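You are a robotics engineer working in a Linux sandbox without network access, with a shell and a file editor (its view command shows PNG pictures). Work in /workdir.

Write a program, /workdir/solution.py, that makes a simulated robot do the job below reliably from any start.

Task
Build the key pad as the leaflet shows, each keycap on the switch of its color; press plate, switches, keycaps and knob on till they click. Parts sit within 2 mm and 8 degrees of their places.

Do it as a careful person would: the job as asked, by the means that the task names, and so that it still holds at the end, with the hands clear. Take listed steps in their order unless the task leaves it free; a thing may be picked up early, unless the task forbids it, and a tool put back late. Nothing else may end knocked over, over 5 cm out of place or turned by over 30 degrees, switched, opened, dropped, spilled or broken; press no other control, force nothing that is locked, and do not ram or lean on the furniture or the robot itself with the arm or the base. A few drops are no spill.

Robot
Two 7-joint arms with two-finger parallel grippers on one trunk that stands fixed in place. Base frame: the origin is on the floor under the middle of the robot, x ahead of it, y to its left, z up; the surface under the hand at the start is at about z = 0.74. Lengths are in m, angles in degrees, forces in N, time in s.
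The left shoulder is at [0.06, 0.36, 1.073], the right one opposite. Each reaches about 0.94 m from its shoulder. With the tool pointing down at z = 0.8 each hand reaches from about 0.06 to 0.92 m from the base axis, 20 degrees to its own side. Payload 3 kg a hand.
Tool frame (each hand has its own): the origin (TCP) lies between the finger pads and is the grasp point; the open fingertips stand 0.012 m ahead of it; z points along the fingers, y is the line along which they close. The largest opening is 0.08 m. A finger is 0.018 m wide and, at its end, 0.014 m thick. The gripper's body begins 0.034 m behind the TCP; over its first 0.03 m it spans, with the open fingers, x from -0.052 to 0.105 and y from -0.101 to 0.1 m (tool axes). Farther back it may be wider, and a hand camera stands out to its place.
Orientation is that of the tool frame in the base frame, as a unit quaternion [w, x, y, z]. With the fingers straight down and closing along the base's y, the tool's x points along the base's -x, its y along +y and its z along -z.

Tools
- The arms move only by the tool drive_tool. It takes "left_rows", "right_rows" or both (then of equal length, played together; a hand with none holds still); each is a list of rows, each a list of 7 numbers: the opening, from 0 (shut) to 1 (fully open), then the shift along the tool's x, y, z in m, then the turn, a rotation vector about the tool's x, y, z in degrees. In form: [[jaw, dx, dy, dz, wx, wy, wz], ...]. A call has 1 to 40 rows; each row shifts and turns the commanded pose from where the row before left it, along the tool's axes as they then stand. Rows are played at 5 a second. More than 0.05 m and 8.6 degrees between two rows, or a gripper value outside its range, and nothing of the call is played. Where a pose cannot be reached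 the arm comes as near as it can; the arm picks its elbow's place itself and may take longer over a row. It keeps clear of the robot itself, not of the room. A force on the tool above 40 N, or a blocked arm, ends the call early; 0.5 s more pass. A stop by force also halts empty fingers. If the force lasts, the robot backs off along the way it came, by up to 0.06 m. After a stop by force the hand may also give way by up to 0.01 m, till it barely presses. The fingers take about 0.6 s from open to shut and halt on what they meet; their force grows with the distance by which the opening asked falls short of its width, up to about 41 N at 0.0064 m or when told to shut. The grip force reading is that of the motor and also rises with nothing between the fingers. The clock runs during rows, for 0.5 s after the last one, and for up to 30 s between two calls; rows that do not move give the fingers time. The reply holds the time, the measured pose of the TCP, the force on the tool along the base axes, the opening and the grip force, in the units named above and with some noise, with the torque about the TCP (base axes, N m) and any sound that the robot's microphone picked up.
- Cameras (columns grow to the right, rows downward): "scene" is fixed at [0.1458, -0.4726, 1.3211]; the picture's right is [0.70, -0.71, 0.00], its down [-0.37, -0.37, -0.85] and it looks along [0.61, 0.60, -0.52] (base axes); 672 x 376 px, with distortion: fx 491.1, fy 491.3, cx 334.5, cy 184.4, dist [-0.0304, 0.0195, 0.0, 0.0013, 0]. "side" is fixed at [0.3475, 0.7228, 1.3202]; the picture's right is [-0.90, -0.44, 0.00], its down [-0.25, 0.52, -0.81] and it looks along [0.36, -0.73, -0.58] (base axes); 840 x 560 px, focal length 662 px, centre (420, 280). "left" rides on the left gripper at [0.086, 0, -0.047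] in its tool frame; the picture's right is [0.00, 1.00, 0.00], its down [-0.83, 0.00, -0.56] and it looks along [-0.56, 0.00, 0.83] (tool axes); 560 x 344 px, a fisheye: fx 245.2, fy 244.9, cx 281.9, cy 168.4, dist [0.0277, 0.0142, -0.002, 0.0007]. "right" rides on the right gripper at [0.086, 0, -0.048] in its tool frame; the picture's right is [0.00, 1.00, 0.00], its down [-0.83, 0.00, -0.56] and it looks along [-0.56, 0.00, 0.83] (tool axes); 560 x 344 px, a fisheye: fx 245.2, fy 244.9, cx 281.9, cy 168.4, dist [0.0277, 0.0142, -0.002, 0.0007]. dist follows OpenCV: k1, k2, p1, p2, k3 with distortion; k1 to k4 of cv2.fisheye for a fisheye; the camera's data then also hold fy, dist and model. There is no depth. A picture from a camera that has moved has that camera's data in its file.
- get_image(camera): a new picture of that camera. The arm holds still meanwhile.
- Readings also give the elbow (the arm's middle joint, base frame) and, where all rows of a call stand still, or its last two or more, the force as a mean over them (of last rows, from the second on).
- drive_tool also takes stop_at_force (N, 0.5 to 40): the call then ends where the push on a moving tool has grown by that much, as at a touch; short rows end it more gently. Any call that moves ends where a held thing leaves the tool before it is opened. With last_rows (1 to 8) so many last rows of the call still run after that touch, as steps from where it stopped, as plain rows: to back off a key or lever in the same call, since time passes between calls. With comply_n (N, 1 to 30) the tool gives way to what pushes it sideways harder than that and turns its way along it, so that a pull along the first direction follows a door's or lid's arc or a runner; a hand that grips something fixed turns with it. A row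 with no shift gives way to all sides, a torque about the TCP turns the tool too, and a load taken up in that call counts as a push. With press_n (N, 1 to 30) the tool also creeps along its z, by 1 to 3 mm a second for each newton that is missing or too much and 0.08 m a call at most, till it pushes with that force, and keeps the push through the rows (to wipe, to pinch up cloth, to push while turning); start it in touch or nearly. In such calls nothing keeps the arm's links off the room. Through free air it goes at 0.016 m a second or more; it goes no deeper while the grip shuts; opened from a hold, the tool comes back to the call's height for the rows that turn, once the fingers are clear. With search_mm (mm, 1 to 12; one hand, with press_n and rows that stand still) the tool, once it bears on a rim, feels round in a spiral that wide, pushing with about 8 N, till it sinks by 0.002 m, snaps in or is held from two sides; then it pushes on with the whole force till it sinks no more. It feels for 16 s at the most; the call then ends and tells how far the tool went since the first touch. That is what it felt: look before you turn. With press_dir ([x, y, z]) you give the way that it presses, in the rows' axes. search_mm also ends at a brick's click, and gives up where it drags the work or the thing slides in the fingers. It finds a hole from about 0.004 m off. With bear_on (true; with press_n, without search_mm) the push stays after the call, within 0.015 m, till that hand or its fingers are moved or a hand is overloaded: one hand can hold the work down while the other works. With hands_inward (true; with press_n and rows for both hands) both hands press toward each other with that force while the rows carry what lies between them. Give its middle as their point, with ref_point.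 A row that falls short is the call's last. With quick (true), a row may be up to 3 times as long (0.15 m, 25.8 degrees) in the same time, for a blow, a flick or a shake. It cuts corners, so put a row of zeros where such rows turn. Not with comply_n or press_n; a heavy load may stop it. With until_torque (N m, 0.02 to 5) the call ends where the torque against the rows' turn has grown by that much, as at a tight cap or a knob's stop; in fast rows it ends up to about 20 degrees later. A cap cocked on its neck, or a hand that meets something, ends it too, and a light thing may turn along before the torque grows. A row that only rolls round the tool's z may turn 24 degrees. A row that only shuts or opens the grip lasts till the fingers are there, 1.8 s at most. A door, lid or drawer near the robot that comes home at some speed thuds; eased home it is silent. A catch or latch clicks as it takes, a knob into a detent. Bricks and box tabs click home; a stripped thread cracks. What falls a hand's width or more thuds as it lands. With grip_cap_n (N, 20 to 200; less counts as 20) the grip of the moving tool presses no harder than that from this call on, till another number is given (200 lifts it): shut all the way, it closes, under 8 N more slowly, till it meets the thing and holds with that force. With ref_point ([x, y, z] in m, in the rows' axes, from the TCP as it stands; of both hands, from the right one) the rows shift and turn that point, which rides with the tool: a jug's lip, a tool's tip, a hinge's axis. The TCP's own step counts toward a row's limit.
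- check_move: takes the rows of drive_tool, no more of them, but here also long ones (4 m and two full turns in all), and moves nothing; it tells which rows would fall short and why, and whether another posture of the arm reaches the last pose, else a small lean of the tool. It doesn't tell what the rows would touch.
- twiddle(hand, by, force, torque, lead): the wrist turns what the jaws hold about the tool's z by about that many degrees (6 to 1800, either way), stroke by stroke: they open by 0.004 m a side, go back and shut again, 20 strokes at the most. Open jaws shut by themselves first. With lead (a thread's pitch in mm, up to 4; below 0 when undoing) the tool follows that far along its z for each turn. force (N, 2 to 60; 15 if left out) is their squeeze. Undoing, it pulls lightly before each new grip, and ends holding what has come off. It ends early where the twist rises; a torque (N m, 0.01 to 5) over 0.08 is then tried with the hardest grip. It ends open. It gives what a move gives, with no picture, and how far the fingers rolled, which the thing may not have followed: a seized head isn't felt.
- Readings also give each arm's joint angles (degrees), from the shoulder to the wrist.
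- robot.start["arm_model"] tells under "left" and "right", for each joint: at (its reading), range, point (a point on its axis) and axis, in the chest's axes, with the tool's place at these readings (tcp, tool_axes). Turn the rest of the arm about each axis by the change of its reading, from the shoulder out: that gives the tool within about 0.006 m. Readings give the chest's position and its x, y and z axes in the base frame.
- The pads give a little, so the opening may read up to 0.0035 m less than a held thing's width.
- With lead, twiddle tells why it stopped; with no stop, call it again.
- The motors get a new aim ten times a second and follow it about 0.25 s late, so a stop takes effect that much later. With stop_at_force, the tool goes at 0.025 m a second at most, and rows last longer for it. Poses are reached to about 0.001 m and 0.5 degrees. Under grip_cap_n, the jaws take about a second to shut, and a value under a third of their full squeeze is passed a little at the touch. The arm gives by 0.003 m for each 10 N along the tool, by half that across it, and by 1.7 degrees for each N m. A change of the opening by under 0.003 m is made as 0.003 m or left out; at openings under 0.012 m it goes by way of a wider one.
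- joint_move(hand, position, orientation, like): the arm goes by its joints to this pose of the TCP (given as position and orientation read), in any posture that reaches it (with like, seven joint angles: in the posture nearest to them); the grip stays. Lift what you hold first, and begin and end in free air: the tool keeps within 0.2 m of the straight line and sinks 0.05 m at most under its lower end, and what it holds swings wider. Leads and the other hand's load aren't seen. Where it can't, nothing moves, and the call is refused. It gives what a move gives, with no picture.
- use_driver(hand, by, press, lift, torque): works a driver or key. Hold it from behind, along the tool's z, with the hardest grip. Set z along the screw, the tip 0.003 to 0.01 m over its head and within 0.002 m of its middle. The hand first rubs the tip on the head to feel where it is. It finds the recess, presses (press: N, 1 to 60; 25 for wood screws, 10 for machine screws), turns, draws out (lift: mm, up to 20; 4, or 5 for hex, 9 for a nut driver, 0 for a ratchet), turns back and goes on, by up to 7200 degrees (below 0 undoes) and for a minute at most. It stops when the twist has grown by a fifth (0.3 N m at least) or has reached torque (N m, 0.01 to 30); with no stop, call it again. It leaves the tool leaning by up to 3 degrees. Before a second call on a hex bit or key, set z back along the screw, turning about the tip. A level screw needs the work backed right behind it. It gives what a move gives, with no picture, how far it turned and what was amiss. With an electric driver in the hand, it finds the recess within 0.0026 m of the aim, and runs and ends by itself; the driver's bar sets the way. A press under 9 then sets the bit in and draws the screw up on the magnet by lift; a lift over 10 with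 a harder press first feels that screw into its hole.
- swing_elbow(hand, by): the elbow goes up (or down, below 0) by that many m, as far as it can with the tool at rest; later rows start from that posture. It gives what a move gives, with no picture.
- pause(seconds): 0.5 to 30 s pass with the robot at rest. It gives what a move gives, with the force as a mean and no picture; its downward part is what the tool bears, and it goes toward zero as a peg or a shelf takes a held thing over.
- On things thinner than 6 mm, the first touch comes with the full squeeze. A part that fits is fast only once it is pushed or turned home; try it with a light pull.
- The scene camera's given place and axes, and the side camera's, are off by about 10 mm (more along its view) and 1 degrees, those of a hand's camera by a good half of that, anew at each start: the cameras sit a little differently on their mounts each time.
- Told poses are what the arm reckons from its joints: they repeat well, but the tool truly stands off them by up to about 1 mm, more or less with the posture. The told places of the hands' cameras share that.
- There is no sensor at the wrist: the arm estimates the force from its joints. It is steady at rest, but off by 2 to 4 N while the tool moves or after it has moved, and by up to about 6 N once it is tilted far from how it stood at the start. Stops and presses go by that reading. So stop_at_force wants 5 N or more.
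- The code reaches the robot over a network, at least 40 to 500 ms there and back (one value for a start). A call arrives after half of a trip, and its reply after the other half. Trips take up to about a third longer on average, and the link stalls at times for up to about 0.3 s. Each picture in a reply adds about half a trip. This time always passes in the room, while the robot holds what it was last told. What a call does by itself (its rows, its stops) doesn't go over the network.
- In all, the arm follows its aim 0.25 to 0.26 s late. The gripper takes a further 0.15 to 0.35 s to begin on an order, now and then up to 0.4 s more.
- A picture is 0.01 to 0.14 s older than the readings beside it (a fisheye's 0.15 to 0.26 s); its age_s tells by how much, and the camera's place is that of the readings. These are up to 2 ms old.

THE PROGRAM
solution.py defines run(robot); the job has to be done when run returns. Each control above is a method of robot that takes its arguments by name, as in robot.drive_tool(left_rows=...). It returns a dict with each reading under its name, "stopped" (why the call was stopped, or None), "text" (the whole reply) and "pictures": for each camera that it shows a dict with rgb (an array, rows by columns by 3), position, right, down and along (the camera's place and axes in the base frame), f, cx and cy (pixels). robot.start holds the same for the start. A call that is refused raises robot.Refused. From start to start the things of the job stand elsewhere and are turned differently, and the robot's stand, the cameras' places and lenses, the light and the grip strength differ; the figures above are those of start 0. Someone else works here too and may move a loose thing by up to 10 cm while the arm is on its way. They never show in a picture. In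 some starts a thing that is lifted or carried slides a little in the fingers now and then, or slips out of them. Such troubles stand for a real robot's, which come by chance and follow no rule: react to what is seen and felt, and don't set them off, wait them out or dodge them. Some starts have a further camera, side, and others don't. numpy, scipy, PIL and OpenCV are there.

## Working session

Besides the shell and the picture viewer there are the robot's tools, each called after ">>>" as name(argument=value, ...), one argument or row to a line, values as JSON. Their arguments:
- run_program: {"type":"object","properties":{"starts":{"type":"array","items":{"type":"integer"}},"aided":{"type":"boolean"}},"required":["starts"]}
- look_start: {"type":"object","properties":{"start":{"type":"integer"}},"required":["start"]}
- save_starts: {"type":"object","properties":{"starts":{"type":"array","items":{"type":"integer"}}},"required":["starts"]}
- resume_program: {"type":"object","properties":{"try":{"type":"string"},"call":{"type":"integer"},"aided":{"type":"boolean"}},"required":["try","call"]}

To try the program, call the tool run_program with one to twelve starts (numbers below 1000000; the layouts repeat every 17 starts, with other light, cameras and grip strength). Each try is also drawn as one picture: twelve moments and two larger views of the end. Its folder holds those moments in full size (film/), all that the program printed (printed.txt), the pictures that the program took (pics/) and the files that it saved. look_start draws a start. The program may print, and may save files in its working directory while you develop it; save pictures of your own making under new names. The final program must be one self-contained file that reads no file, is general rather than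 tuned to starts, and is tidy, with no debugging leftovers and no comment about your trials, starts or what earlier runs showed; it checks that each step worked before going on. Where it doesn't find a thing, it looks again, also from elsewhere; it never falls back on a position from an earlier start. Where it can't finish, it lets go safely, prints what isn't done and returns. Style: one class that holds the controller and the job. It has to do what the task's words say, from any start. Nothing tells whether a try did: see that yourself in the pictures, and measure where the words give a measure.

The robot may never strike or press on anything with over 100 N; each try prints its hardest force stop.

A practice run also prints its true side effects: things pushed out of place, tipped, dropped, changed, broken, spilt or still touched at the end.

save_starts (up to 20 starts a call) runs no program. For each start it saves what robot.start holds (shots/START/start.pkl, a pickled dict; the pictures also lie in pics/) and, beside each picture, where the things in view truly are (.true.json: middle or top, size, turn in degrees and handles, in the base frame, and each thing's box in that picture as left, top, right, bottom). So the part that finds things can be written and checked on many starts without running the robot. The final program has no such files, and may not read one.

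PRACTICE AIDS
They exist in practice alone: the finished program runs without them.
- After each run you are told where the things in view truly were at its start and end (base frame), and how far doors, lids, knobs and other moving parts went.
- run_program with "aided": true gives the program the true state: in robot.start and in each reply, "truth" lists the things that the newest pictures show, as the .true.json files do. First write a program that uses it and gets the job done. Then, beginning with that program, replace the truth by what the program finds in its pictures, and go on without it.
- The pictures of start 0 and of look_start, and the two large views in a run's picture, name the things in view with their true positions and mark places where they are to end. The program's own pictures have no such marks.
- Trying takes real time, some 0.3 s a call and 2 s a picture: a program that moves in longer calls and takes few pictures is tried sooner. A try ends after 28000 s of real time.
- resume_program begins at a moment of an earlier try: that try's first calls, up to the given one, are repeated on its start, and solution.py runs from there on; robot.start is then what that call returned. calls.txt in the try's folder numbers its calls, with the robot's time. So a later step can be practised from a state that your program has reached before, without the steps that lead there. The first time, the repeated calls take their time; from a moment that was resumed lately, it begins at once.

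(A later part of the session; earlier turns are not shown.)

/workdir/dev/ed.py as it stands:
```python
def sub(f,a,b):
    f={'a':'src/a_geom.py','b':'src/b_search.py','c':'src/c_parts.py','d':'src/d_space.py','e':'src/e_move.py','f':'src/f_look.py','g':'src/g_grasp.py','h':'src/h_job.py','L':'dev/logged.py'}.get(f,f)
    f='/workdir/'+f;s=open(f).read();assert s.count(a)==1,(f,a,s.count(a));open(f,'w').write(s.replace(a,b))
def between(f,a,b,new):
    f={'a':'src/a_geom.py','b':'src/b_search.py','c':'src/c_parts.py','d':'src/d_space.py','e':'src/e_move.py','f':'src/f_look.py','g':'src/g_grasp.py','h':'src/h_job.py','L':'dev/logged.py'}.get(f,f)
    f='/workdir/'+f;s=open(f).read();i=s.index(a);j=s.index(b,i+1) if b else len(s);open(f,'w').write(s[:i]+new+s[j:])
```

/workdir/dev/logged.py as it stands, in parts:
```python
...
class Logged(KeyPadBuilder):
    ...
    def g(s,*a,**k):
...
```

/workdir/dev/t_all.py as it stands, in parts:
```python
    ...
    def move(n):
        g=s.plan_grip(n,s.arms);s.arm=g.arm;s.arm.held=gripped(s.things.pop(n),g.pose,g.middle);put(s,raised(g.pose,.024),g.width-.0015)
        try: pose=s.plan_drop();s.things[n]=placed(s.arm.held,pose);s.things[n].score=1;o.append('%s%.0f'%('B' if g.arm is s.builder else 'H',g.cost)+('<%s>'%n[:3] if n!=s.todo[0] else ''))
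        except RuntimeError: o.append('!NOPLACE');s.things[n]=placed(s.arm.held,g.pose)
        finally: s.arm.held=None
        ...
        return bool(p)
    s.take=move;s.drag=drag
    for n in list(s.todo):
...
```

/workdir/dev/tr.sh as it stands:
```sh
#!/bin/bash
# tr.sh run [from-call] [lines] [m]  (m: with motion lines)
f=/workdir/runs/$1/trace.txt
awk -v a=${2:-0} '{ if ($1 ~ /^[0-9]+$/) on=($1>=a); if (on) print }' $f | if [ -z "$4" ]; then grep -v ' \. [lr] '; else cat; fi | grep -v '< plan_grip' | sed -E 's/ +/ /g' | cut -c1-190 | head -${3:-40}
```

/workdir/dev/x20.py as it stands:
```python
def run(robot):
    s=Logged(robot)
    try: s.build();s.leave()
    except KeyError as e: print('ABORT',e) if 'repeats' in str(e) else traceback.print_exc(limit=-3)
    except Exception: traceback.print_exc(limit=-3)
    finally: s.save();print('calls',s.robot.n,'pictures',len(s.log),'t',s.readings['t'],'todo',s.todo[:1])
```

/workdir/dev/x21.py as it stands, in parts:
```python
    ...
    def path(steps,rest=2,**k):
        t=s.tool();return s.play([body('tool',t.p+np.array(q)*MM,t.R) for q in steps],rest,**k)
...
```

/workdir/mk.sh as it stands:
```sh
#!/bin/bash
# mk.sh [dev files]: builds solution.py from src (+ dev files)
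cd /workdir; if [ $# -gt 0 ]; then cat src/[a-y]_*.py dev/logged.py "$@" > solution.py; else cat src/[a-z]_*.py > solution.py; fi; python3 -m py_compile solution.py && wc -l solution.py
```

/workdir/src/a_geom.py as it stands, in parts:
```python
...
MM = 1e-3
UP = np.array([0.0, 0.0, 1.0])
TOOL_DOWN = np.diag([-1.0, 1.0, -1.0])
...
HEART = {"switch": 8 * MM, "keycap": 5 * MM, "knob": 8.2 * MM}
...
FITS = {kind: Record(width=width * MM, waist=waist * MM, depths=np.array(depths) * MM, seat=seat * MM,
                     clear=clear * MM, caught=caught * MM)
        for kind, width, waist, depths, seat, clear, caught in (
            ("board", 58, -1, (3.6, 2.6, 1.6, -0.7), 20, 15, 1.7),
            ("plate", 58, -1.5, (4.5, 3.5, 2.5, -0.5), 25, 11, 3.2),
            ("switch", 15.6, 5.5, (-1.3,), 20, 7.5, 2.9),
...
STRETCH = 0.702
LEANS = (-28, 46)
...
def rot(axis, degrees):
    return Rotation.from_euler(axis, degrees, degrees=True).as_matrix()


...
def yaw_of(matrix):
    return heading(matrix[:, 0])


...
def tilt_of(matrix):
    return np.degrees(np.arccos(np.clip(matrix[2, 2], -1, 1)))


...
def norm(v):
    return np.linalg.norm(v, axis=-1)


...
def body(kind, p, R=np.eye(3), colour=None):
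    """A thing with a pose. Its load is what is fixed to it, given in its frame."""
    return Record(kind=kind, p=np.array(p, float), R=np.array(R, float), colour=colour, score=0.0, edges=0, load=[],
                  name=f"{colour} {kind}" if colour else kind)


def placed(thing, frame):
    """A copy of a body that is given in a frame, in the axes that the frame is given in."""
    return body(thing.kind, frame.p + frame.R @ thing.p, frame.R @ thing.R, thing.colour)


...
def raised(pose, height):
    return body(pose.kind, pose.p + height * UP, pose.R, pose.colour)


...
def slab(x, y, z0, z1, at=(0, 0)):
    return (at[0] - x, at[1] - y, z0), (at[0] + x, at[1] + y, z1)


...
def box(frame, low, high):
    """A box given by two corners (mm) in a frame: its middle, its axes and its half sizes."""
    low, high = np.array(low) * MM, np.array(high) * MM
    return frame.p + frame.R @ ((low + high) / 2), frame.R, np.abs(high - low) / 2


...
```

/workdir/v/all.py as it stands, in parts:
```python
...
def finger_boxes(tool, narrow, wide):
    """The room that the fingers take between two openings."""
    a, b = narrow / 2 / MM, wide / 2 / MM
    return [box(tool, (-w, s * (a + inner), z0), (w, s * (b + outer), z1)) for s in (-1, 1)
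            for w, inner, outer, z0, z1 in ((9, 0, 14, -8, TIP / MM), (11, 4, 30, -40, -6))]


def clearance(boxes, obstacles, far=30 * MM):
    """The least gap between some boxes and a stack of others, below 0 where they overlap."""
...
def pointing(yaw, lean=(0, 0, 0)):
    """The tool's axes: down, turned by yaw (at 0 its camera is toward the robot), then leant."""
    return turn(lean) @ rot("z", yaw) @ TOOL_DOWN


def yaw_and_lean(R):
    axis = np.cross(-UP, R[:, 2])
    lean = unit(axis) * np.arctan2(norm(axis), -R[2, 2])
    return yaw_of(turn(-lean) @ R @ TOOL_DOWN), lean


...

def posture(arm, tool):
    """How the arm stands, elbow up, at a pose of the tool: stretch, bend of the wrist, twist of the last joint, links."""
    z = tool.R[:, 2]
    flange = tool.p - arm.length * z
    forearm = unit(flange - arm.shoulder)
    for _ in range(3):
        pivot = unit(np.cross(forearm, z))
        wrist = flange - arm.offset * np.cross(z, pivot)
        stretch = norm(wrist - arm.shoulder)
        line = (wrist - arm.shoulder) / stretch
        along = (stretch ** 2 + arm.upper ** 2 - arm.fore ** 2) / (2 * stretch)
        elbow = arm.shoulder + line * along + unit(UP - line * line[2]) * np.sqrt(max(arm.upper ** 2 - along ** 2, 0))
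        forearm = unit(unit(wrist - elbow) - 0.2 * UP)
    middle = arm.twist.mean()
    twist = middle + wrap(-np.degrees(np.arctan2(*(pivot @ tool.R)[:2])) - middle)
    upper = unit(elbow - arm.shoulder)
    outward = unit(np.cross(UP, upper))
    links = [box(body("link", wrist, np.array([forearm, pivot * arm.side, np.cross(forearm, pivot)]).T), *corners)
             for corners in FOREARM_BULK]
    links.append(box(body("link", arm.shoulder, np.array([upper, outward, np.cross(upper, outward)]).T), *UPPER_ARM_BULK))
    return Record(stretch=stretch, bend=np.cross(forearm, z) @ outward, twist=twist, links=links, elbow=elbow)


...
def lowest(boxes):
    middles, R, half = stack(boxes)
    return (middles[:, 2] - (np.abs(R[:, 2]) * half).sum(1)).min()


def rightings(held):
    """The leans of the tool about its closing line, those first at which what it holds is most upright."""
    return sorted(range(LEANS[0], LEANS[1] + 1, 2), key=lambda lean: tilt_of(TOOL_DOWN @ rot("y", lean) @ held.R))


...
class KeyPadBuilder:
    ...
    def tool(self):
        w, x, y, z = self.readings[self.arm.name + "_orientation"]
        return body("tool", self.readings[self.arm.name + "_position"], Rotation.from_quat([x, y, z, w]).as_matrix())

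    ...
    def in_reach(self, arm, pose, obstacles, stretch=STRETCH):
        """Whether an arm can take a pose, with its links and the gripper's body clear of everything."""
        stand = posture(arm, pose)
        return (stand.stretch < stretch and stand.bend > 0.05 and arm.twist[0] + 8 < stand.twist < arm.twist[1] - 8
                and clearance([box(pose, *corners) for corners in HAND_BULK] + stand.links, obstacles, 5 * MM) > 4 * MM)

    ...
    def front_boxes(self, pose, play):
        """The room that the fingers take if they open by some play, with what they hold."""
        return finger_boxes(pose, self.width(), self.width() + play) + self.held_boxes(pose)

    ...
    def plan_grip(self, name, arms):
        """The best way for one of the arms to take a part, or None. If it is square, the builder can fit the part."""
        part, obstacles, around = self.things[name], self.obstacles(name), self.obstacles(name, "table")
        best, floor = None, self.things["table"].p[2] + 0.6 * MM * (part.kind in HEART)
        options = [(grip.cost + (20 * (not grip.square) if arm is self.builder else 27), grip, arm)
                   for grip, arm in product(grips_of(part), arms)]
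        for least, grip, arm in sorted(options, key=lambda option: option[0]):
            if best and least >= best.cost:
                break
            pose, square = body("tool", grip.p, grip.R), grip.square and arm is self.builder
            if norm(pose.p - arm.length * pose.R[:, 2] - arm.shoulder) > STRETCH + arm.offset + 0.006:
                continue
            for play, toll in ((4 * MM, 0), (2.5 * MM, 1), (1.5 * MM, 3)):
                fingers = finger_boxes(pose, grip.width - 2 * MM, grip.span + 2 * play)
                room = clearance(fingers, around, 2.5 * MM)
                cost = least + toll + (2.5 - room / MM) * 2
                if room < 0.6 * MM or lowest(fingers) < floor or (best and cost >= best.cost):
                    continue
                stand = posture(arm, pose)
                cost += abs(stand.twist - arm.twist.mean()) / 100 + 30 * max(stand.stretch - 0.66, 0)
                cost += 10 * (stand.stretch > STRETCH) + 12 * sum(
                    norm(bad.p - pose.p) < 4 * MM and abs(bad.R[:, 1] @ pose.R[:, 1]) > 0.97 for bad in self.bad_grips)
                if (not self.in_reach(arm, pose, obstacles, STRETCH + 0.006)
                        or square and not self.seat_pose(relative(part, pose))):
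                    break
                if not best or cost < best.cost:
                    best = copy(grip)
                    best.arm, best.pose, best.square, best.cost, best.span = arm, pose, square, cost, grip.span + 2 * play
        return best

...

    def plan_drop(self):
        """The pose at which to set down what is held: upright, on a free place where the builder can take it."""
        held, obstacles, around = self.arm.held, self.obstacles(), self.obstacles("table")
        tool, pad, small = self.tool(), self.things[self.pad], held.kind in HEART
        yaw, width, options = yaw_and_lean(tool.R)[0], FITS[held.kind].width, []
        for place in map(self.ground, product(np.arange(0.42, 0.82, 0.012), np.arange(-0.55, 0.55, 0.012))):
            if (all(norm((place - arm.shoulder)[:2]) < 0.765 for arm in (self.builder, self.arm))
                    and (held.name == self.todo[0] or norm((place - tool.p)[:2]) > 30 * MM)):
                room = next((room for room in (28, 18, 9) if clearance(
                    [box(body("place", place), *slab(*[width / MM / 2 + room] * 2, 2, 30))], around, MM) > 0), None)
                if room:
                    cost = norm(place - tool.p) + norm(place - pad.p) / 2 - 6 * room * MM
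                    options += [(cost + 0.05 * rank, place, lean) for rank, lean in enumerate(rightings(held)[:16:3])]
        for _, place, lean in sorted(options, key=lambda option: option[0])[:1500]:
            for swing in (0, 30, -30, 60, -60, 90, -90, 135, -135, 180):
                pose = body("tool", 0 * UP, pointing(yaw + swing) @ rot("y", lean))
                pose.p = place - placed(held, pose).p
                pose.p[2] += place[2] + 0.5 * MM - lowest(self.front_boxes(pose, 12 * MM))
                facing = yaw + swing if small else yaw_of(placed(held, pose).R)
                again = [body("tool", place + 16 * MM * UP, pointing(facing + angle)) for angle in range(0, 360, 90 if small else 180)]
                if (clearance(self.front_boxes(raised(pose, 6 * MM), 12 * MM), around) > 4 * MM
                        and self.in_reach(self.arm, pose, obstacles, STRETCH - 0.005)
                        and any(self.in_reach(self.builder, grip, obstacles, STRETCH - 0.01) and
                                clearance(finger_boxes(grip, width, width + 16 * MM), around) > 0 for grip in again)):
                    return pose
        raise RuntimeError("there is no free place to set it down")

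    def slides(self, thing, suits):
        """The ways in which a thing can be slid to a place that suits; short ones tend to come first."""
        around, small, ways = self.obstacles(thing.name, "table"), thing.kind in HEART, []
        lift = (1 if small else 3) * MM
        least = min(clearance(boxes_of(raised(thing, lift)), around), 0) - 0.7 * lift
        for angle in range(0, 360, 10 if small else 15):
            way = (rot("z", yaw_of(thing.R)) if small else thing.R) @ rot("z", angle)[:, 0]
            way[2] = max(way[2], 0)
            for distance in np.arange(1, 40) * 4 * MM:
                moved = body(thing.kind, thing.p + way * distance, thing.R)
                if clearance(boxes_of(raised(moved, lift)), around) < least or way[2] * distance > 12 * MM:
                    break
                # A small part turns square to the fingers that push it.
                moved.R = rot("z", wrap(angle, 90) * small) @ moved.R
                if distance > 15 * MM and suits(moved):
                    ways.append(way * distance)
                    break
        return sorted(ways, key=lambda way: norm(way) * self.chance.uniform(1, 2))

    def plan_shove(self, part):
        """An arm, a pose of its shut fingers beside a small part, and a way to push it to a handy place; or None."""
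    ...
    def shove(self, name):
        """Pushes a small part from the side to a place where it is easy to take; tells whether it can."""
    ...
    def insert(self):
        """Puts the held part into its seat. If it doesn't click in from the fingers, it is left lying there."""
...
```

```bash
cd /workdir && cat > v/e1.py <<'EOF'
import sys;sys.path.insert(0,'dev')
from ed import *
between('g','    def plan_drop(','    def slides(','''    def free_places(self):
        """The places where there is room for what is held; roomy ones, and those on the way to the pad, come first."""
        held, here, around, places = self.arm.held, self.tool().p, self.obstacles("table"), []
        for place in map(self.ground, product(np.arange(0.48, 0.82, 0.012), np.arange(-0.55, 0.55, 0.012))):
            if norm((place - self.arm.shoulder)[:2]) < 0.8 and (held.name == self.todo[0] or norm((place - here)[:2]) > 0.03):
                room = next((room for room in (28, 18, 9) if clearance([box(body("place", place), *slab(
                    *[FITS[held.kind].width / MM / 2 + room] * 2, 2, 30))], around, MM) > 0), None)
                if room:
                    places.append((norm(place - here) + norm(place - self.things[self.pad].p) / 2 - 6 * room * MM, place))
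        return [place for _, place in sorted(places, key=lambda entry: entry[0])]

    def plan_drop(self):
        """The pose at which to set down what is held: as upright as can be, where the next grip on it will be a good one."""
        held, obstacles, around = self.arm.held, self.obstacles(), self.obstacles("table")
        yaw, width, leans = yaw_and_lean(self.tool().R)[0], FITS[held.kind].width, rightings(held)
        lying = tilt_of(TOOL_DOWN @ rot("y", leans[0]) @ held.R) > 45

        def can_retake(place, pose, arms, slants, stretch):
            part = placed(held, pose)
            facing = yaw_and_lean(pose.R)[0] if held.kind in HEART else yaw_of(part.R)
            grips = (body("tool", place + 16 * MM * UP, pointing(facing + swing) @ rot("y", slant)) for slant in slants
                     for swing in range(0, 360, 90 if held.kind in HEART and not lying else 180))
            return any(self.in_reach(arm, grip, obstacles, stretch)
                       and clearance(finger_boxes(grip, width, width + 16 * MM), around) > 0
                       for grip in grips if not lying or grip.R[:2, 2] @ part.R[:2, 2] < 0.1 for arm in arms)

        # Who is to take it next, at which leans, and how far the arms may stretch: from the best case to the worst.
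        best = LEANS if lying else [0]
        cases = [([self.builder], best, STRETCH - 0.01), ([self.builder], best, STRETCH + 0.003),
                 (self.arms, best, STRETCH) if lying else ([self.builder], (-22, 22), STRETCH), (self.arms, [0], STRETCH)]
        for lean, (arms, slants, stretch), place in product(leans[:13:4], cases, self.free_places()):
            if min(norm((place - arm.shoulder)[:2]) for arm in arms) > 0.8 + 0.08 * any(slants):
                continue
            for swing in (0, 30, -30, 60, -60, 90, -90, 135, -135, 180):
                pose = body("tool", 0 * UP, pointing(yaw + swing) @ rot("y", lean))
                pose.p = place - placed(held, pose).p
                pose.p[2] += place[2] + 0.5 * MM - lowest(self.front_boxes(pose, 12 * MM))
                if (self.in_reach(self.arm, pose, obstacles, stretch) and can_retake(place, pose, arms, slants, stretch)
                        and clearance(self.front_boxes(raised(pose, 6 * MM), 12 * MM), around) > 4 * MM):
                    return pose
        raise RuntimeError("there is no free place to set it down")

''')
sub('g','''            if norm(pose.p - arm.length * pose.R[:, 2] - arm.shoulder) > STRETCH + arm.offset + 0.006:
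''','''            if is_too_far(arm, pose, STRETCH + 0.006):
''')
sub('e','''        stand = posture(arm, pose)
        return (''','''        if is_too_far(arm, pose, stretch):
            return False
        stand = posture(arm, pose)
        return (''')
sub('d','def posture(arm, tool):','''def is_too_far(arm, tool, stretch):
    return norm(tool.p - arm.length * tool.R[:, 2] - arm.shoulder) > stretch + arm.offset


def posture(arm, tool):''')
sub('dev/t_all.py','    s.take=move;s.drag=drag','''    def shove(n):
        p=s.things[n].kind in HEART and s.plan_shove(s.things[n])
        if p: s.things[n].p+=p[2];o.append('SHOVE%.0f'%(norm(p[2])*1e3))
        return bool(p)
    s.take=move;s.drag=drag;s.shove=shove''')
sub('dev/t_all.py',"""        try: pose=s.plan_drop();s.things[n]=placed(s.arm.held,pose);s.things[n].score=1;o.append('%s%.0f'%('B' if g.arm is s.builder else 'H',g.cost)+""","""        try: t1=time.time();pose=s.plan_drop();s.things[n]=placed(s.arm.held,pose);s.things[n].score=1;o.append('%s%.0f'%('B' if g.arm is s.builder else 'H',g.cost)+('(%.0f,%.0f t%.0f %.0fs)'%(*s.things[n].p[:2]*1e3,tilt_of(s.things[n].R),time.time()-t1) if time.time()-t1>4 or tilt_of(s.things[n].R)>3 else '')+""")
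EOF
python3 v/e1.py && ./mk.sh && cd dev && (timeout 560 python3 t_all.py 0 1 2 3 4 5 6 7 8 > ../v/a1.txt 2>&1 & timeout 560 python3 t_all.py 9 10 11 12 13 14 15 16 > ../v/a2.txt 2>&1; wait; cat ../v/a1.txt ../v/a2.txt | cut -c1-400)
```

```text
1876 solution.py
0 bls:H33 pus:B26 rek:H30 yek:B26 blk:H34 ork:B25 puk:B24 5s
1 yes:H30 bls:H28 grs:H30 ors:H29 pus:H29 rek:B23 yek:H30 blk:B22 grk:B24 ork:SHOVE28H29 puk:B25 knk:B23 13s
2 res:B35 bls:H29 pus:B23 rek:SHOVE28 yek:B41 blk:B24 ork:H30 7s
3 BASE [-30.879  -8.396   0.   ] bls:B23 rek:SHOVE32 grk:B23 knk:B24 4s
4 blk:B24 2s
5 bls:B28 grs:B27 ors:B27 pus:B28 rek:B27 yek:B22 grk:B25 ork:B22 puk:B26 knk:B23 8s
6 BASE [14.012 -7.724  0.   ] res:B24 yes:H30 bls:H47 ors:B23 pus:H30 rek:H29 yek:H45 blk:B28 grk:H35 ork:B23 puk:H28 knk:B23 13s
7 res:H30 yes:B26 grs:B23 rek:H34 yek:B27 grk:B23 ork:B24 knk:B24 7s
8 pus:B26 rek:H44 yek:B30 4s
9 BASE [20.     0.016  0.   ] yes:B22 bls:B23 ors:H38 pus:B25 yek:B24 blk:B33 grk:SHOVE28 puk:B33 11s
10 res:B24 yes:B27 bls:B28 grs:H33 ors:H30 pus:H30 yek:B23 blk:B24 grk:B24 ork:H41 puk:H34 knk:B27 14s
11 res:B23 yes:H29 bls:B23 grs:H33 ors:H30 pus:H33 rek:H38 yek:H29 blk:H29 ork:B27 knk:B23 24s
12 yes:H29 bls:H27 grs:H29 pus:H28 yek:B29 blk:B23 grk:B34 ork:H36 puk:B25 knk:B23 10s
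13 res:B23 yes:B30 bls:B27 pus:B25 yek:B38 grk:B39 ork:SHOVE36 9s
14 bls:B23 ors:H45 pus:H41 rek:H28 yek:H34 ork:B29 knk:B22 11s
15 res:B24 yes:H37 bls:B29 rek:H28 yek:B27 blk:B23 grk:B25 ork:B26 7s
16 yes:B31 pus:B40 yek:B25 grk:B31 puk:B24 9s
```

```bash
cd /workdir; cp -r src v/src_c12a; ./mk.sh dev/x20.py
```

```text
1958 solution.py
```

>>> run_program(
  starts=[11,13,19,23,25,27],
  aided=true,
)

```text
start 11: the program ran to its end; ended at 1852 s after 893 calls; force stops 0; side effects: none; picture: runs/061_start11/film.png
truly, at the start (base frame, m): pad base middle [0.704, -0.112, 0.754], turned -64.0 degrees; pad circuit board middle [0.664, -0.3, 0.768], turned 90.0 degrees; switch plate middle [0.759, -0.299, 0.757], turned 90.0 degrees; red switch middle [0.738, 0.051, 0.752], turned 136.0 degrees; yellow switch middle [0.739, 0.163, 0.752], turned 70.0 degrees; blue switch middle [0.726, 0.086, 0.752], turned 1.0 degrees; green switch middle [0.826, 0.023, 0.749], turned -120.0 degrees; orange switch middle [0.792, 0.172, 0.752], turned -22.0 degrees; purple switch middle [0.786, 0.04, 0.752], turned -2.0 degrees; red keycap middle [0.638, 0.023, 0.749], turned -96.0 degrees; yellow keycap middle [0.638, 0.125, 0.749], turned 90.0 degrees; blue keycap middle [0.593, 0.164, 0.745], turned 4.0 degrees; green keycap middle [0.728, 0.019, 0.749], turned -4.0 degrees; orange keycap middle [0.701, 0.122, 0.749], turned -41.0 degrees; purple keycap middle [0.686, 0.037, 0.749], turned 90.0 degrees; volume knob middle [0.777, 0.076, 0.752], turned -90.0 degrees
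truly, at the end (base frame, m): pad base middle [0.7, -0.112, 0.754], turned -65.0 degrees; pad circuit board middle [0.7, -0.112, 0.77], turned 115.0 degrees; switch plate middle [0.7, -0.112, 0.763], turned 115.0 degrees; red switch middle [0.703, -0.154, 0.768], turned -155.0 degrees; yellow switch middle [0.692, -0.13, 0.768], turned 26.0 degrees; blue switch middle [0.681, -0.107, 0.768], turned 25.0 degrees; green switch middle [0.73, -0.141, 0.768], turned -155.0 degrees; orange switch middle [0.719, -0.118, 0.768], turned 25.0 degrees; purple switch middle [0.708, -0.094, 0.768], turned 25.0 degrees; red keycap middle [0.703, -0.154, 0.776], turned -65.0 degrees; yellow keycap middle [0.692, -0.13, 0.776], turned -65.0 degrees; blue keycap middle [0.681, -0.107, 0.776], turned 115.0 degrees; green keycap middle [0.73, -0.141, 0.776], turned -65.0 degrees; orange keycap middle [0.71, -0.124, 0.774], turned 21.0 degrees; purple keycap middle [0.708, -0.094, 0.776], turned 25.0 degrees; volume knob middle [0.777, 0.077, 0.752], turned -90.0 degrees
78 Trouble: it is not plain to see how the plate is held.
240 yellow switch has slipped out of the fingers.
809 fingers have not taken hold of the orange keycap.
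877 Trouble: there is no way to take hold of the orange keycap.
ABORT 'repeats'
calls 893 pictures 156 t 1851.7 todo ['orange keycap']

start 13: the program ran to its end; ended at 1858 s after 899 calls; force stops 0; side effects: none; picture: runs/061_start13/film.png
truly, at the start (base frame, m): pad base middle [0.698, -0.241, 0.754], turned 159.0 degrees; pad circuit board middle [0.651, -0.433, 0.766], turned 173.0 degrees; switch plate middle [0.759, -0.415, 0.757], turned 91.0 degrees; red switch middle [0.789, -0.028, 0.752], turned 178.0 degrees; yellow switch middle [0.785, 0.025, 0.752], turned 90.0 degrees; blue switch middle [0.598, -0.101, 0.748], turned -38.0 degrees; green switch middle [0.696, -0.013, 0.752], turned -177.0 degrees; orange switch middle [0.755, -0.068, 0.752], turned -66.0 degrees; purple switch middle [0.748, 0.069, 0.752], turned 2.0 degrees; red keycap middle [0.638, -0.026, 0.749], turned 72.0 degrees; yellow keycap middle [0.625, 0.057, 0.749], turned -94.0 degrees; blue keycap middle [0.638, -0.063, 0.749], turned 90.0 degrees; green keycap middle [0.79, 0.061, 0.749], turned -155.0 degrees; orange keycap middle [0.797, -0.072, 0.749], turned -21.0 degrees; purple keycap middle [0.686, -0.063, 0.749], turned 90.0 degrees; volume knob middle [0.749, -0.021, 0.752], turned -176.0 degrees
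truly, at the end (base frame, m): pad base middle [0.7, -0.241, 0.754], turned 158.0 degrees; pad circuit board middle [0.701, -0.241, 0.769], turned -22.0 degrees; switch plate middle [0.7, -0.241, 0.763], turned -22.0 degrees; red switch middle [0.669, -0.213, 0.768], turned 68.0 degrees; yellow switch middle [0.693, -0.222, 0.768], turned -21.0 degrees; blue switch middle [0.717, -0.232, 0.768], turned -22.0 degrees; green switch middle [0.658, -0.241, 0.768], turned 68.0 degrees; orange switch middle [0.682, -0.25, 0.768], turned 158.0 degrees; purple switch middle [0.706, -0.26, 0.768], turned -112.0 degrees; red keycap middle [0.669, -0.213, 0.776], turned -22.0 degrees; yellow keycap middle [0.693, -0.222, 0.776], turned -111.0 degrees; blue keycap middle [0.717, -0.232, 0.776], turned -22.0 degrees; green keycap middle [0.658, -0.241, 0.776], turned -111.0 degrees; orange keycap middle [0.682, -0.25, 0.776], turned -20.0 degrees; purple keycap middle [0.706, -0.26, 0.776], turned 69.0 degrees; volume knob middle [0.744, -0.259, 0.777], turned 99.0 degrees
The key pad is built.
calls 899 pictures 136 t 1858.4 todo []

start 19: the program ran to its end; ended at 1856 s after 816 calls; force stops 0; side effects: none; picture: runs/061_start19/film.png
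truly, at the start (base frame, m): pad base middle [0.667, 0.123, 0.754], turned -30.0 degrees; pad circuit board middle [0.745, 0.308, 0.767], turned 49.0 degrees; switch plate middle [0.64, 0.329, 0.757], turned -91.0 degrees; red switch middle [0.8, 0.004, 0.748], turned -34.0 degrees; yellow switch middle [0.639, -0.155, 0.752], turned 155.0 degrees; blue switch middle [0.805, -0.185, 0.748], turned 155.0 degrees; green switch middle [0.595, -0.055, 0.752], turned 2.0 degrees; orange switch middle [0.606, -0.104, 0.752], turned 84.0 degrees; purple switch middle [0.72, -0.129, 0.752], turned 122.0 degrees; red keycap middle [0.602, -0.155, 0.749], turned -9.0 degrees; yellow keycap middle [0.776, -0.144, 0.749], turned 27.0 degrees; blue keycap middle [0.781, -0.038, 0.749], turned 0.0 degrees; green keycap middle [0.659, -0.033, 0.749], turned -125.0 degrees; orange keycap middle [0.808, -0.087, 0.745], turned -3.0 degrees; purple keycap middle [0.725, -0.048, 0.749], turned 89.0 degrees; volume knob middle [0.657, -0.108, 0.752], turned -114.0 degrees
truly, at the end (base frame, m): pad base middle [0.668, 0.121, 0.754], turned -30.0 degrees; pad circuit board middle [0.667, 0.121, 0.77], turned -30.0 degrees; switch plate middle [0.668, 0.121, 0.763], turned -30.0 degrees; red switch middle [0.641, 0.154, 0.768], turned -30.0 degrees; yellow switch middle [0.664, 0.141, 0.768], turned 150.0 degrees; blue switch middle [0.686, 0.128, 0.768], turned -120.0 degrees; green switch middle [0.626, 0.128, 0.768], turned 60.0 degrees; orange switch middle [0.649, 0.115, 0.768], turned 60.0 degrees; purple switch middle [0.671, 0.102, 0.768], turned -120.0 degrees; red keycap middle [0.641, 0.154, 0.776], turned 150.0 degrees; yellow keycap middle [0.664, 0.141, 0.776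], turned 60.0 degrees; blue keycap middle [0.686, 0.128, 0.776], turned 60.0 degrees; green keycap middle [0.626, 0.128, 0.776], turned -120.0 degrees; orange keycap middle [0.649, 0.115, 0.776], turned 60.0 degrees; purple keycap middle [0.671, 0.102, 0.776], turned 60.0 degrees; volume knob middle [0.707, 0.098, 0.778], turned -81.0 degrees
257 blue switch has slipped out of the fingers.
The key pad is built.
calls 816 pictures 126 t 1856.2 todo []

start 23: the program ran to its end; ended at 1906 s after 905 calls; force stops 0; side effects: none; picture: runs/061_start23/film.png
truly, at the start (base frame, m): pad base middle [0.71, -0.095, 0.754], turned -74.0 degrees; pad circuit board middle [0.661, -0.295, 0.768], turned 135.0 degrees; switch plate middle [0.757, -0.317, 0.757], turned 97.0 degrees; red switch middle [0.665, 0.157, 0.752], turned 84.0 degrees; yellow switch middle [0.802, 0.131, 0.752], turned 150.0 degrees; blue switch middle [0.826, 0.012, 0.749], turned -63.0 degrees; green switch middle [0.688, 0.024, 0.752], turned 85.0 degrees; orange switch middle [0.74, 0.056, 0.752], turned -145.0 degrees; purple switch middle [0.8, 0.17, 0.752], turned -104.0 degrees; red keycap middle [0.629, 0.146, 0.749], turned -79.0 degrees; yellow keycap middle [0.629, 0.023, 0.749], turned -56.0 degrees; blue keycap middle [0.624, 0.077, 0.749], turned 148.0 degrees; green keycap middle [0.759, 0.167, 0.749], turned -66.0 degrees; orange keycap middle [0.686, 0.125, 0.749], turned 90.0 degrees; purple keycap middle [0.749, 0.115, 0.749], turned -89.0 degrees; volume knob middle [0.71, 0.163, 0.752], turned 90.0 degrees
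truly, at the end (base frame, m): pad base middle [0.709, -0.096, 0.754], turned -74.0 degrees; pad circuit board middle [0.709, -0.097, 0.77], turned 106.0 degrees; switch plate middle [0.709, -0.096, 0.763], turned 106.0 degrees; red switch middle [0.705, -0.138, 0.768], turned 106.0 degrees; yellow switch middle [0.698, -0.113, 0.768], turned -165.0 degrees; blue switch middle [0.691, -0.088, 0.768], turned 16.0 degrees; green switch middle [0.734, -0.13, 0.768], turned 105.0 degrees; orange switch middle [0.727, -0.105, 0.768], turned -75.0 degrees; purple switch middle [0.72, -0.08, 0.768], turned -74.0 degrees; red keycap middle [0.705, -0.138, 0.776], turned -74.0 degrees; yellow keycap middle [0.698, -0.113, 0.776], turned 15.0 degrees; blue keycap middle [0.691, -0.088, 0.776], turned -164.0 degrees; green keycap middle [0.734, -0.13, 0.776], turned -165.0 degrees; orange keycap middle [0.718, -0.107, 0.774], turned 105.0 degrees; purple keycap middle [0.72, -0.08, 0.776], turned -164.0 degrees; volume knob middle [0.712, 0.164, 0.752], turned 90.0 degrees
286 blue switch is not where it was.
889 Trouble: there is no way to take hold of the orange keycap.
ABORT 'repeats'
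calls 905 pictures 155 t 1906.0 todo ['orange keycap']

start 25: the program ran to its end; ended at 1417 s after 695 calls; force stops 0; side effects: none; picture: runs/061_start25/film.png
truly, at the start (base frame, m): pad base middle [0.67, -0.168, 0.754], turned -34.0 degrees; pad circuit board middle [0.604, -0.359, 0.768], turned 94.0 degrees; switch plate middle [0.699, -0.352, 0.757], turned 94.0 degrees; red switch middle [0.726, 0.031, 0.752], turned -69.0 degrees; yellow switch middle [0.574, 0.025, 0.752], turned 60.0 degrees; blue switch middle [0.606, 0.12, 0.752], turned -3.0 degrees; green switch middle [0.735, -0.013, 0.752], turned 90.0 degrees; orange switch middle [0.704, 0.066, 0.752], turned -27.0 degrees; purple switch middle [0.706, 0.113, 0.752], turned 121.0 degrees; red keycap middle [0.743, 0.118, 0.749], turned 129.0 degrees; yellow keycap middle [0.675, -0.027, 0.749], turned -36.0 degrees; blue keycap middle [0.588, -0.013, 0.749], turned 90.0 degrees; green keycap middle [0.772, -0.055, 0.745], turned 94.0 degrees; orange keycap middle [0.683, 0.013, 0.749], turned 51.0 degrees; purple keycap middle [0.636, -0.013, 0.749], turned 90.0 degrees; volume knob middle [0.72, -0.071, 0.748], turned -58.0 degrees
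truly, at the end (base frame, m): pad base middle [0.669, -0.166, 0.754], turned -34.0 degrees; pad circuit board middle [0.669, -0.166, 0.77], turned -34.0 degrees; switch plate middle [0.669, -0.166, 0.763], turned -34.0 degrees; red switch middle [0.645, -0.132, 0.768], turned -34.0 degrees; yellow switch middle [0.667, -0.147, 0.768], turned 56.0 degrees; blue switch middle [0.688, -0.161, 0.768], turned 145.0 degrees; green switch middle [0.628, -0.157, 0.768], turned -124.0 degrees; orange switch middle [0.65, -0.172, 0.768], turned 56.0 degrees; purple switch middle [0.671, -0.186, 0.768], turned 146.0 degrees; red keycap middle [0.645, -0.132, 0.776], turned -124.0 degrees; yellow keycap middle [0.667, -0.147, 0.776], turned 56.0 degrees; blue keycap middle [0.688, -0.161, 0.776], turned 146.0 degrees; green keycap middle [0.628, -0.157, 0.776], turned 56.0 degrees; orange keycap middle [0.65, -0.172, 0.776], turned -34.0 degrees; purple keycap middle [0.671, -0.186, 0.776], turned 56.0 degrees; volume knob middle [0.707, -0.192, 0.778], turned -3.0 degrees
The key pad is built.
calls 695 pictures 111 t 1417.0 todo []

start 27: the program ran to its end; ended at 2352 s after 1008 calls; force stops 0; side effects: none; picture: runs/061_start27/film.png
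truly, at the start (base frame, m): pad base middle [0.686, -0.084, 0.754], turned 152.0 degrees; pad circuit board middle [0.641, -0.27, 0.768], turned 109.0 degrees; switch plate middle [0.752, -0.312, 0.757], turned 86.0 degrees; red switch middle [0.737, 0.081, 0.752], turned 90.0 degrees; yellow switch middle [0.784, 0.027, 0.752], turned 25.0 degrees; blue switch middle [0.615, 0.134, 0.752], turned 179.0 degrees; green switch middle [0.8, 0.073, 0.752], turned 132.0 degrees; orange switch middle [0.79, 0.124, 0.752], turned 58.0 degrees; purple switch middle [0.647, 0.17, 0.752], turned 77.0 degrees; red keycap middle [0.704, 0.053, 0.749], turned -21.0 degrees; yellow keycap middle [0.69, 0.125, 0.749], turned 166.0 degrees; blue keycap middle [0.745, 0.118, 0.749], turned 64.0 degrees; green keycap middle [0.638, 0.081, 0.749], turned 90.0 degrees; orange keycap middle [0.822, -0.003, 0.745], turned 140.0 degrees; purple keycap middle [0.759, 0.163, 0.749], turned -105.0 degrees; volume knob middle [0.71, 0.163, 0.752], turned 90.0 degrees
truly, at the end (base frame, m): pad base middle [0.69, -0.083, 0.754], turned 150.0 degrees; pad circuit board middle [0.69, -0.083, 0.77], turned -30.0 degrees; switch plate middle [0.69, -0.083, 0.763], turned -30.0 degrees; red switch middle [0.664, -0.051, 0.768], turned 150.0 degrees; yellow switch middle [0.686, -0.063, 0.768], turned 150.0 degrees; blue switch middle [0.709, -0.076, 0.768], turned 150.0 degrees; green switch middle [0.649, -0.077, 0.768], turned -120.0 degrees; orange switch middle [0.671, -0.09, 0.768], turned 150.0 degrees; purple switch middle [0.694, -0.102, 0.768], turned -120.0 degrees; red keycap middle [0.664, -0.051, 0.776], turned 61.0 degrees; yellow keycap middle [0.686, -0.063, 0.776],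 turned -120.0 degrees; blue keycap middle [0.709, -0.076, 0.776], turned 150.0 degrees; green keycap middle [0.649, -0.077, 0.776], turned -29.0 degrees; orange keycap middle [0.671, -0.09, 0.776], turned -30.0 degrees; purple keycap middle [0.694, -0.102, 0.776], turned -120.0 degrees; volume knob middle [0.73, -0.106, 0.778], turned -179.0 degrees
51 seat of the board is out of reach.
644 fingers have not taken hold of the yellow keycap.
The key pad is built.
calls 1008 pictures 150 t 2351.7 todo []
```

```bash
cd /workdir; for r in 061_start23 061_start11; do n=$(grep "< pick.*orange keycap" runs/$r/trace.txt | tail -1 | awk '{print $1}'); grep "< pick.*orange keycap" runs/$r/trace.txt | cut -c1-100; done; grep -n "> feel_in.*True" runs/061_start23/trace.txt | cut -c1-120
```

```text
 849  139  1766   < pick  None <orange keycap [ 3.75  0.   15.78] y-90.0 t165.1 s0.00> (0.1s)
 868  142  1799   < pick  None <orange keycap [ 0.12  0.   14.2 ] y-90.0 t179.9 s0.00> (0.1s)
 843  142  1724   < pick  None <orange keycap [ 5.29 -0.   15.74] y-90.0 t158.0 s0.00> (0.1s)
 860  145  1756   < pick  None <orange keycap [ 0.1 -0.  13.9] y-90.0 t179.8 s0.00> (0.1s)
1403: 870  143  1803   > feel_in [<tool [ 729.69 -103.9   784.39] y-74.5 t165.3 s0.00>, True]
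```

```bash
cd /workdir && dev/tr.sh 061_start23 868 44 m | cut -c1-170; echo; dev/tr.sh 061_start11 786 36 m | cut -c1-170
```

```text
 868 142 1799 . r 0 [695.7 74.8 782.2] F [-1.4 1.6 -0.7] w17.0 
 868 142 1799 < pick None <orange keycap [ 0.12 0. 14.2 ] y-90.0 t179.9 s0.00> (0.1s)
 868 142 1799 > insert []
 868 142 1799 > line_up []
 869 142 1803 . r 14 [ 729.6 -102.8 818.5] F [-1.7 0.9 -0.3] w17.0 
 870 143 1803 < check_hold [<orange keycap [13.64 0.93 15.82] y-88.6 t177.0 s0.00>, 0.6531] <orange keycap [ 0.12 0. 14.2 ] y-90.0 t179.9 s0.00> true [ 0.51 -1.32 15.7 ] 
 870 143 1803 < track plate True <plate [708.4 -96.59 763.89] y105.5 t0.5 s0.81> (0.1s)
 870 143 1803 < line_up <tool [ 729.69 -103.9 784.39] y-74.5 t165.3 s0.00> (0.2s)
 870 143 1803 > feel_in [<tool [ 729.69 -103.9 784.39] y-74.5 t165.3 s0.00>, True]
 871 143 1806 . r 6 [ 729.4 -103.7 794.2] F [-1.1 1.2 0.2] w17.0 
 872 143 1807 . r 1 [ 729.4 -103.8 792.9] F [-0.8 0.8 -0.5] w17.0 
 873 143 1809 . r 5 [ 729.3 -103.6 788.5] F [-2.4 0. 0.9] w17.0 stopped in row 6 (right hand): the force on the tool changed
 874 143 1812 . r 11 [ 729.4 -103.5 788.4] F [-0.6 0.2 2.8] w17.0 
 875 143 1813 . r 3 [ 729.4 -103.5 788.4] F [-1.3 0.9 1.2] w17.0 stopped in row 4 (right hand): the force on the tool changed
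 876 143 1818 . r 19 [ 729.7 -103.4 788.3] F [-3. -1.1 2.7] w17.0 
 877 143 1820 . r 3 [ 730.2 -103.4 786.8] F [-5.8 -1.2 8.1] w17.0 
 878 143 1821 . r 1 [ 730.2 -103.4 787.3] F [-3.2 -0.2 3.2] w17.0 
 878 143 1821 < feel_in True (0.0s)
 879 143 1823 . r 0 [ 729.2 -103.3 789.2] F [-3.7 -0.4 3.1] w19.7 
 880 143 1825 . r 5 [ 730.1 -103.2 813.6] F [-0.5 0.8 -0.8] w19.0 
 880 143 1825 > take [orange keycap]
 880 143 1825 > inspect [orange keycap, 20.96]
 881 143 1830 . r 15 [ 789.1 -129.3 858.7] F [-1.5 1.3 -0.5] w36.0 
 882 143 1831 . r 2 [ 790. -128.3 828.4] F [-1. 0.9 -0. ] w36.0 
 884 144 1834 . r 4 [735.4 -58.5 828.2] F [-0.4 0.7 0.1] w36.0 
 885 145 1834 < scan 
 <orange keycap [ 726.4 -105.79 758.38] y11.0 t7.9 s0.73> true [-8.4 -1.21 6.62] t46 (3.6s)
 885 145 1834 > inspect [orange keycap, 20.96]
 886 145 1839 . r 4 [ 788.8 -129.2 814.4] F [-0.7 0.9 0. ] w36.0 
 888 146 1842 . r 4 [735.4 -58.6 813.2] F [-1.5 0.8 -0.7] w36.0 
 889 147 1842 < track left tray True <tray [710.95 97.76 739.17] y-0.1 t0.1 s1.00> (0.0s)
 889 147 1842 < scan 
 <orange keycap [ 720.64 -105.68 769.82] y-163.3 t45.7 s0.80> true [-2.64 -1.32 -4.82] t46 (4.9s)
 889 147 1842 < inspect (4.9s)
 889 147 1842 < inspect (8.6s)
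 889 147 1842 < track plate True <plate [708.56 -95.93 763.79] y105.5 t0.3 s0.86> (0.2s)
 889 147 1842 < is_seated orange keycap False (0.2s)
 889 147 1842 > make_room [orange keycap]
 889 147 1842 > shove [orange keycap]
 889 147 1842 < plan_shove None (0.0s)
 889 147 1842 < shove False (0.0s)
 889 147 1842 > drag [orange keycap, f, right]
 889 147 1842 < plan_drag orange keycap None (0.0s)
 889 147 1842 < drag False (0.0s)

 786 134 1614 . r 1 [706.8 -94.2 786.5] F [-3.7 -1.1 7.9] w16.9 
 787 134 1616 . r 1 [706.7 -94.2 786.4] F [-2.4 -0.9 10.6] w16.9 
 788 134 1617 . r 1 [706.8 -94.4 785.7] F [-4. -1.9 13.1] w16.9 ['heard: snap'] 
 789 134 1618 . r 2 [706.8 -94.4 785.8] F [-0.2 0.4 0.7] w16.9 
 789 134 1618 < push True (0.0s)
 790 134 1620 . r 0 [706.5 -94.5 785.7] F [-0.4 0.8 -0.1] w18.7 
 791 134 1622 . r 5 [707. -94. 813.] F [ 1. 1.3 -1.9] w18.6 
 791 134 1622 > take [orange keycap]
 791 134 1622 > inspect [orange keycap, 66.94]
 792 134 1625 . r 10 [716.9 53.8 828.8] F [-0.8 0.6 -1.2] w35.6 
 793 134 1626 . r 2 [718.8 52. 799.9] F [ 0.4 1.2 -1.2] w35.6 
 795 135 1631 . r 19 [659.3 144.7 839.1] F [ 1. 0.5 -2.2] w35.6 
 796 135 1633 . r 2 [657.9 142.8 809. ] F [ 0. 1. -1.4] w35.6 
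 797 136 1633 < track left tray True <tray [709.36 95.48 739.42] y-0.1 t0.1 s0.95> (0.0s)
 797 136 1633 < scan 
 <orange keycap [700.5 122.48 743.76] y48.4 t0.0 s0.90> true [0.5 0.52 0.24] t0 (1.2s)
 797 136 1633 < inspect (1.2s)
 797 136 1633 < is_seated orange keycap False (0.0s)
 797 136 1633 > pick [orange keycap, <grip right sq0 c30.2 o30.7 [697.2 114.94 760.64] y66 l22>, [<>, <>]]
 798 136 1637 . r 6 [698.3 114.3 792.7] F [-0.8 1.9 0.6] w30.6 
 800 137 1639 . r 5 [697. 115.3 771.2] F [-0.1 0.2 1. ] w30.6 
 801 137 1640 . r 1 [697. 115.5 772.6] F [ 0. 0.4 -0.4] w30.6 
 802 137 1642 . r 1 [698.5 115.9 771.3] F [0.3 0.4 0.4] w30.6 
 803 137 1643 . r 1 [697.9 114.7 772.4] F [-0.2 0.8 0.2] w30.6 
 804 137 1646 . r 10 [697.8 114.5 758.6] F [-0.6 1.8 1. ] w30.6 stopped in row 11 (right hand): the force on the tool change
 805 137 1647 . r 3 [697.9 114.6 758.6] F [-0.8 2.2 1. ] w30.6 stopped in row 3 (right hand): the force on the tool changed
 806 137 1648 . r 1 [697.8 115.7 760.5] F [ 0.3 0.7 -0.6] w30.6 
 807 137 1650 . r 0 [698.4 116.5 765.6] F [-1.7 -0.2 4. ] w13.1 stopped in row 2 (right hand): the held thing left the tool;
 808 137 1652 . r 0 [698.1 116.5 765.3] F [-0.1 0.2 -0.2] w30.9 
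 808 137 1652 ! pick RuntimeError('the fingers have not taken hold of the orange keycap')
 808 137 1652 ! take RuntimeError('the fingers have not taken hold of the orange keycap')
 808 137 1652 > recover []
 809 137 1654 . r 5 [698. 116.2 790.1] F [-0.8 1.7 -2. ] w30.9 
 809 137 1654 > take [orange keycap]
 810 137 1659 . r 22 [ 559.3 -520.9 1078.7] F [ 0.2 0.9 -1.8] w30.9 
 810 137 1659 > inspect [orange keycap, -41.38]
```

```bash
cd /workdir && dev/tr.sh 061_start11 849 24 m | cut -c1-200; for r in 13 19 25 27; do echo $r; grep -A12 "> feel_in.*True" runs/061_start$r/trace.txt | sed -E 's/ +/ /g' | cut -c1-100 | grep -v take | head -11; done
```

```text
 850 143 1739 . r 3 [674.7 53.2 799.1] F [-0.9 1.2 -1.8] w35.7 
 851 144 1739 < track left tray True <tray [709.71 96.38 739.54] y-0.2 t0.1 s1.00> (0.0s)
 851 144 1739 < scan 
 <orange keycap [718.99 37.16 743.48] y14.0 t0.0 s1.00> true [ 1.01 -0.16 0.52] t0
 <knob [777.16 76.9 743.62] y-2.1 t0.0 s0.97> true [-0.16 0.1 0.38] t0 (1.7s)
 851 144 1739 < inspect (1.8s)
 851 144 1739 < is_seated orange keycap False (0.0s)
 851 144 1739 > pick [orange keycap, <grip right sq1 c1.9 o26.0 [718.99 37.16 757.88] y104 l0>, [<>, <>]]
 852 144 1743 . r 3 [719.4 37.3 790.2] F [-0.2 0.4 -2.2] w25.7 
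 854 145 1745 . r 5 [719.2 37. 769.9] F [-0.7 0.9 -1.2] w25.7 
 855 145 1748 . r 9 [719.4 37.2 756.2] F [-1.6 -0.8 4.8] w25.7 stopped in row 11 (right hand): the force on the tool change
 856 145 1749 . r 2 [719.4 37.2 756.2] F [-1.9 -0.9 4.8] w25.7 stopped in row 4 (right hand): the force on the tool changed
 857 145 1750 . r 1 [719.4 37.4 758. ] F [ 0.4 0.6 -2.2] w25.7 
 858 145 1752 . r 0 [719.3 37.4 757.8] F [ 0.3 0.8 -2.3] w17.3 
 859 145 1754 . r 5 [719.4 37.5 782. ] F [ 0.6 1.6 -2.6] w17.3 
 860 145 1756 . r 0 [719.4 37.5 782. ] F [ 0.6 1.6 -2.7] w17.0 
 860 145 1756 < pick None <orange keycap [ 0.1 -0. 13.9] y-90.0 t179.8 s0.00> (0.1s)
 860 145 1756 > insert []
 860 145 1756 > line_up []
 861 145 1760 . r 12 [ 720.8 -116. 819.6] F [-0.4 1.8 -2.6] w16.9 
 862 146 1760 < check_hold [<orange keycap [-1.63 0.76 15.9 ] y-89.1 t178.6 s0.00>, 0.6389] <orange keycap [ 0.1 -0. 13.9] y-90.0 t179.8 s0.00> true [-0.02 -2.32 16.57] t15 (0.1s)
 862 146 1760 < track plate True <plate [ 699.11 -112.7 764.79] y114.8 t0.2 s0.79> (0.1s)
 862 146 1760 < line_up <tool [ 721.34 -116.64 784.86] y-65.2 t165.2 s0.00> (0.2s)
 862 146 1760 > feel_in [<tool [ 721.34 -116.64 784.86] y-65.2 t165.2 s0.00>, True]
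13
 833 130 1739 > feel_in [<tool [ 681.61 -253.4 784.11] y158.0 t165.1 s0.00>, True]
 834 130 1742 . r 6 [ 681.7 -252.6 792.6] F [ 1.1 -0.4 2.9] w17.0 
 835 130 1743 . r 1 [ 681.8 -254.2 793.8] F [0.6 0.5 1.3] w17.0 
 836 130 1744 . r 1 [ 681.8 -252.7 792.6] F [ 1.2 -0.2 1.4] w17.0 
 837 130 1746 . r 1 [ 681.7 -254.1 793.5] F [0.7 0.8 0.3] w17.0 
 838 130 1748 . r 6 [ 681.9 -253.6 788.4] F [1.2 0. 2.5] w17.0 stopped in row 7 (right hand): the fo
 839 130 1751 . r 11 [ 681.9 -253.7 788.2] F [ 0. -0.2 4.9] w17.0 
 840 130 1752 . r 3 [ 681.9 -253.6 788.2] F [ 1.2 -0.1 2.9] w17.0 stopped in row 4 (right hand): the
 841 130 1757 . r 19 [ 682. -253.8 788.2] F [-0.3 0.7 4.6] w17.0 
 842 130 1758 . r 3 [ 681.9 -253.7 788.2] F [0.8 0.5 2. ] w17.0 stopped in row 4 (right hand): the f
 842 130 1758 < feel_in True (0.0s)
19
 758 120 1736 > feel_in [<tool [647.77 110.99 784.96] y149.9 t165.2 s0.00>, True]
 759 120 1740 . l 6 [647.6 111. 794.4] F [ 1.1 -1.2 0.6] w16.8 
 760 120 1742 . l 6 [648.4 111.4 788.7] F [-0.1 -0.5 2.4] w16.8 stopped in row 7 (left hand): the fo
 761 120 1745 . l 11 [648.4 111.2 788.5] F [-0.2 -1.8 3.9] w16.8 
 762 120 1747 . l 3 [648.4 111.2 788.5] F [ 2. -1.3 2.5] w16.8 stopped in row 4 (left hand): the for
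 763 120 1752 . l 19 [648.7 110.9 788.3] F [-3.3 0.1 4.4] w16.8 
 764 120 1753 . l 3 [648.5 111.2 788.5] F [ 1.4 -0.4 1.3] w16.8 stopped in row 4 (left hand): the fo
 764 120 1753 < feel_in True (0.0s)
 765 120 1756 . l 0 [648. 110.9 787.6] F [ 0.2 -1.4 0.1] w18.8 
 766 120 1758 . l 5 [648.1 110.8 816. ] F [-1. -2. -1.7] w18.8 
 766 120 1758 < plan_grip orange keycap None (1.0s)
25
 633 105 1297 > feel_in [<tool [ 647.6 -174.05 784.02] y146.0 t165.0 s0.00>, True]
 634 105 1300 . r 6 [ 647.7 -173.6 793. ] F [ 0.6 -0.2 -0.9] w17.0 
 635 105 1302 . r 5 [ 648.1 -173.9 788.4] F [ 0.7 0.4 -0.6] w17.0 stopped in row 6 (right hand): the
 636 105 1305 . r 11 [ 648.1 -174. 788.2] F [0.5 0. 1.8] w17.0 
 637 105 1306 . r 3 [ 648. -174. 788.3] F [1.3 0.7 0.1] w17.0 stopped in row 4 (right hand): the for
 638 105 1311 . r 19 [ 648.2 -174.1 788.2] F [-0.5 0.3 1.5] w17.0 
 639 105 1312 . r 3 [ 648.1 -174.1 788.3] F [ 1.3 0.7 -0.5] w17.0 stopped in row 3 (right hand): the
 639 105 1312 < feel_in True (0.0s)
 640 105 1314 . r 0 [ 648. -174.3 788.1] F [ 0.7 -0.2 -1.4] w19.0 
 641 105 1317 . r 5 [ 648.2 -175. 815.7] F [-0.2 0.2 -3. ] w19.0 
 641 105 1317 < plan_grip orange keycap None (1.0s)
27
 925 141 2172 > feel_in [<tool [669.91 -91.86 784.15] y150.0 t165.3 s0.00>, True]
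 926 141 2175 . r 6 [670.1 -91.9 793. ] F [ 0.6 -0.5 -1.8] w16.9 
 927 141 2177 . r 5 [669.4 -91. 788.1] F [-1.2 0.4 -0.6] w16.9 stopped in row 6 (right hand): the fo
 928 141 2181 . r 11 [669.5 -91.3 787.9] F [-1.8 -0.1 2. ] w16.9 
 929 141 2182 . r 3 [669.5 -91.3 788. ] F [-5.9 -2.4 9.7] w16.9 stopped in row 5 (right hand): the f
 930 141 2187 . r 19 [669.3 -91.7 787.7] F [-1.5 -0.5 1.1] w16.9 
 931 141 2189 . r 3 [669.2 -91.6 787.8] F [-0.5 0.8 -0.6] w16.9 stopped in row 3 (right hand): the f
 931 141 2189 < feel_in True (0.0s)
 932 141 2190 . r 0 [669.8 -91.7 787.5] F [-0.6 -0.4 -1.3] w19.1 
 933 141 2193 . r 5 [669.7 -91.7 815.4] F [ 0.3 -1.5 -2.2] w18.7 
 933 141 2193 < plan_grip orange keycap None (1.0s)
```

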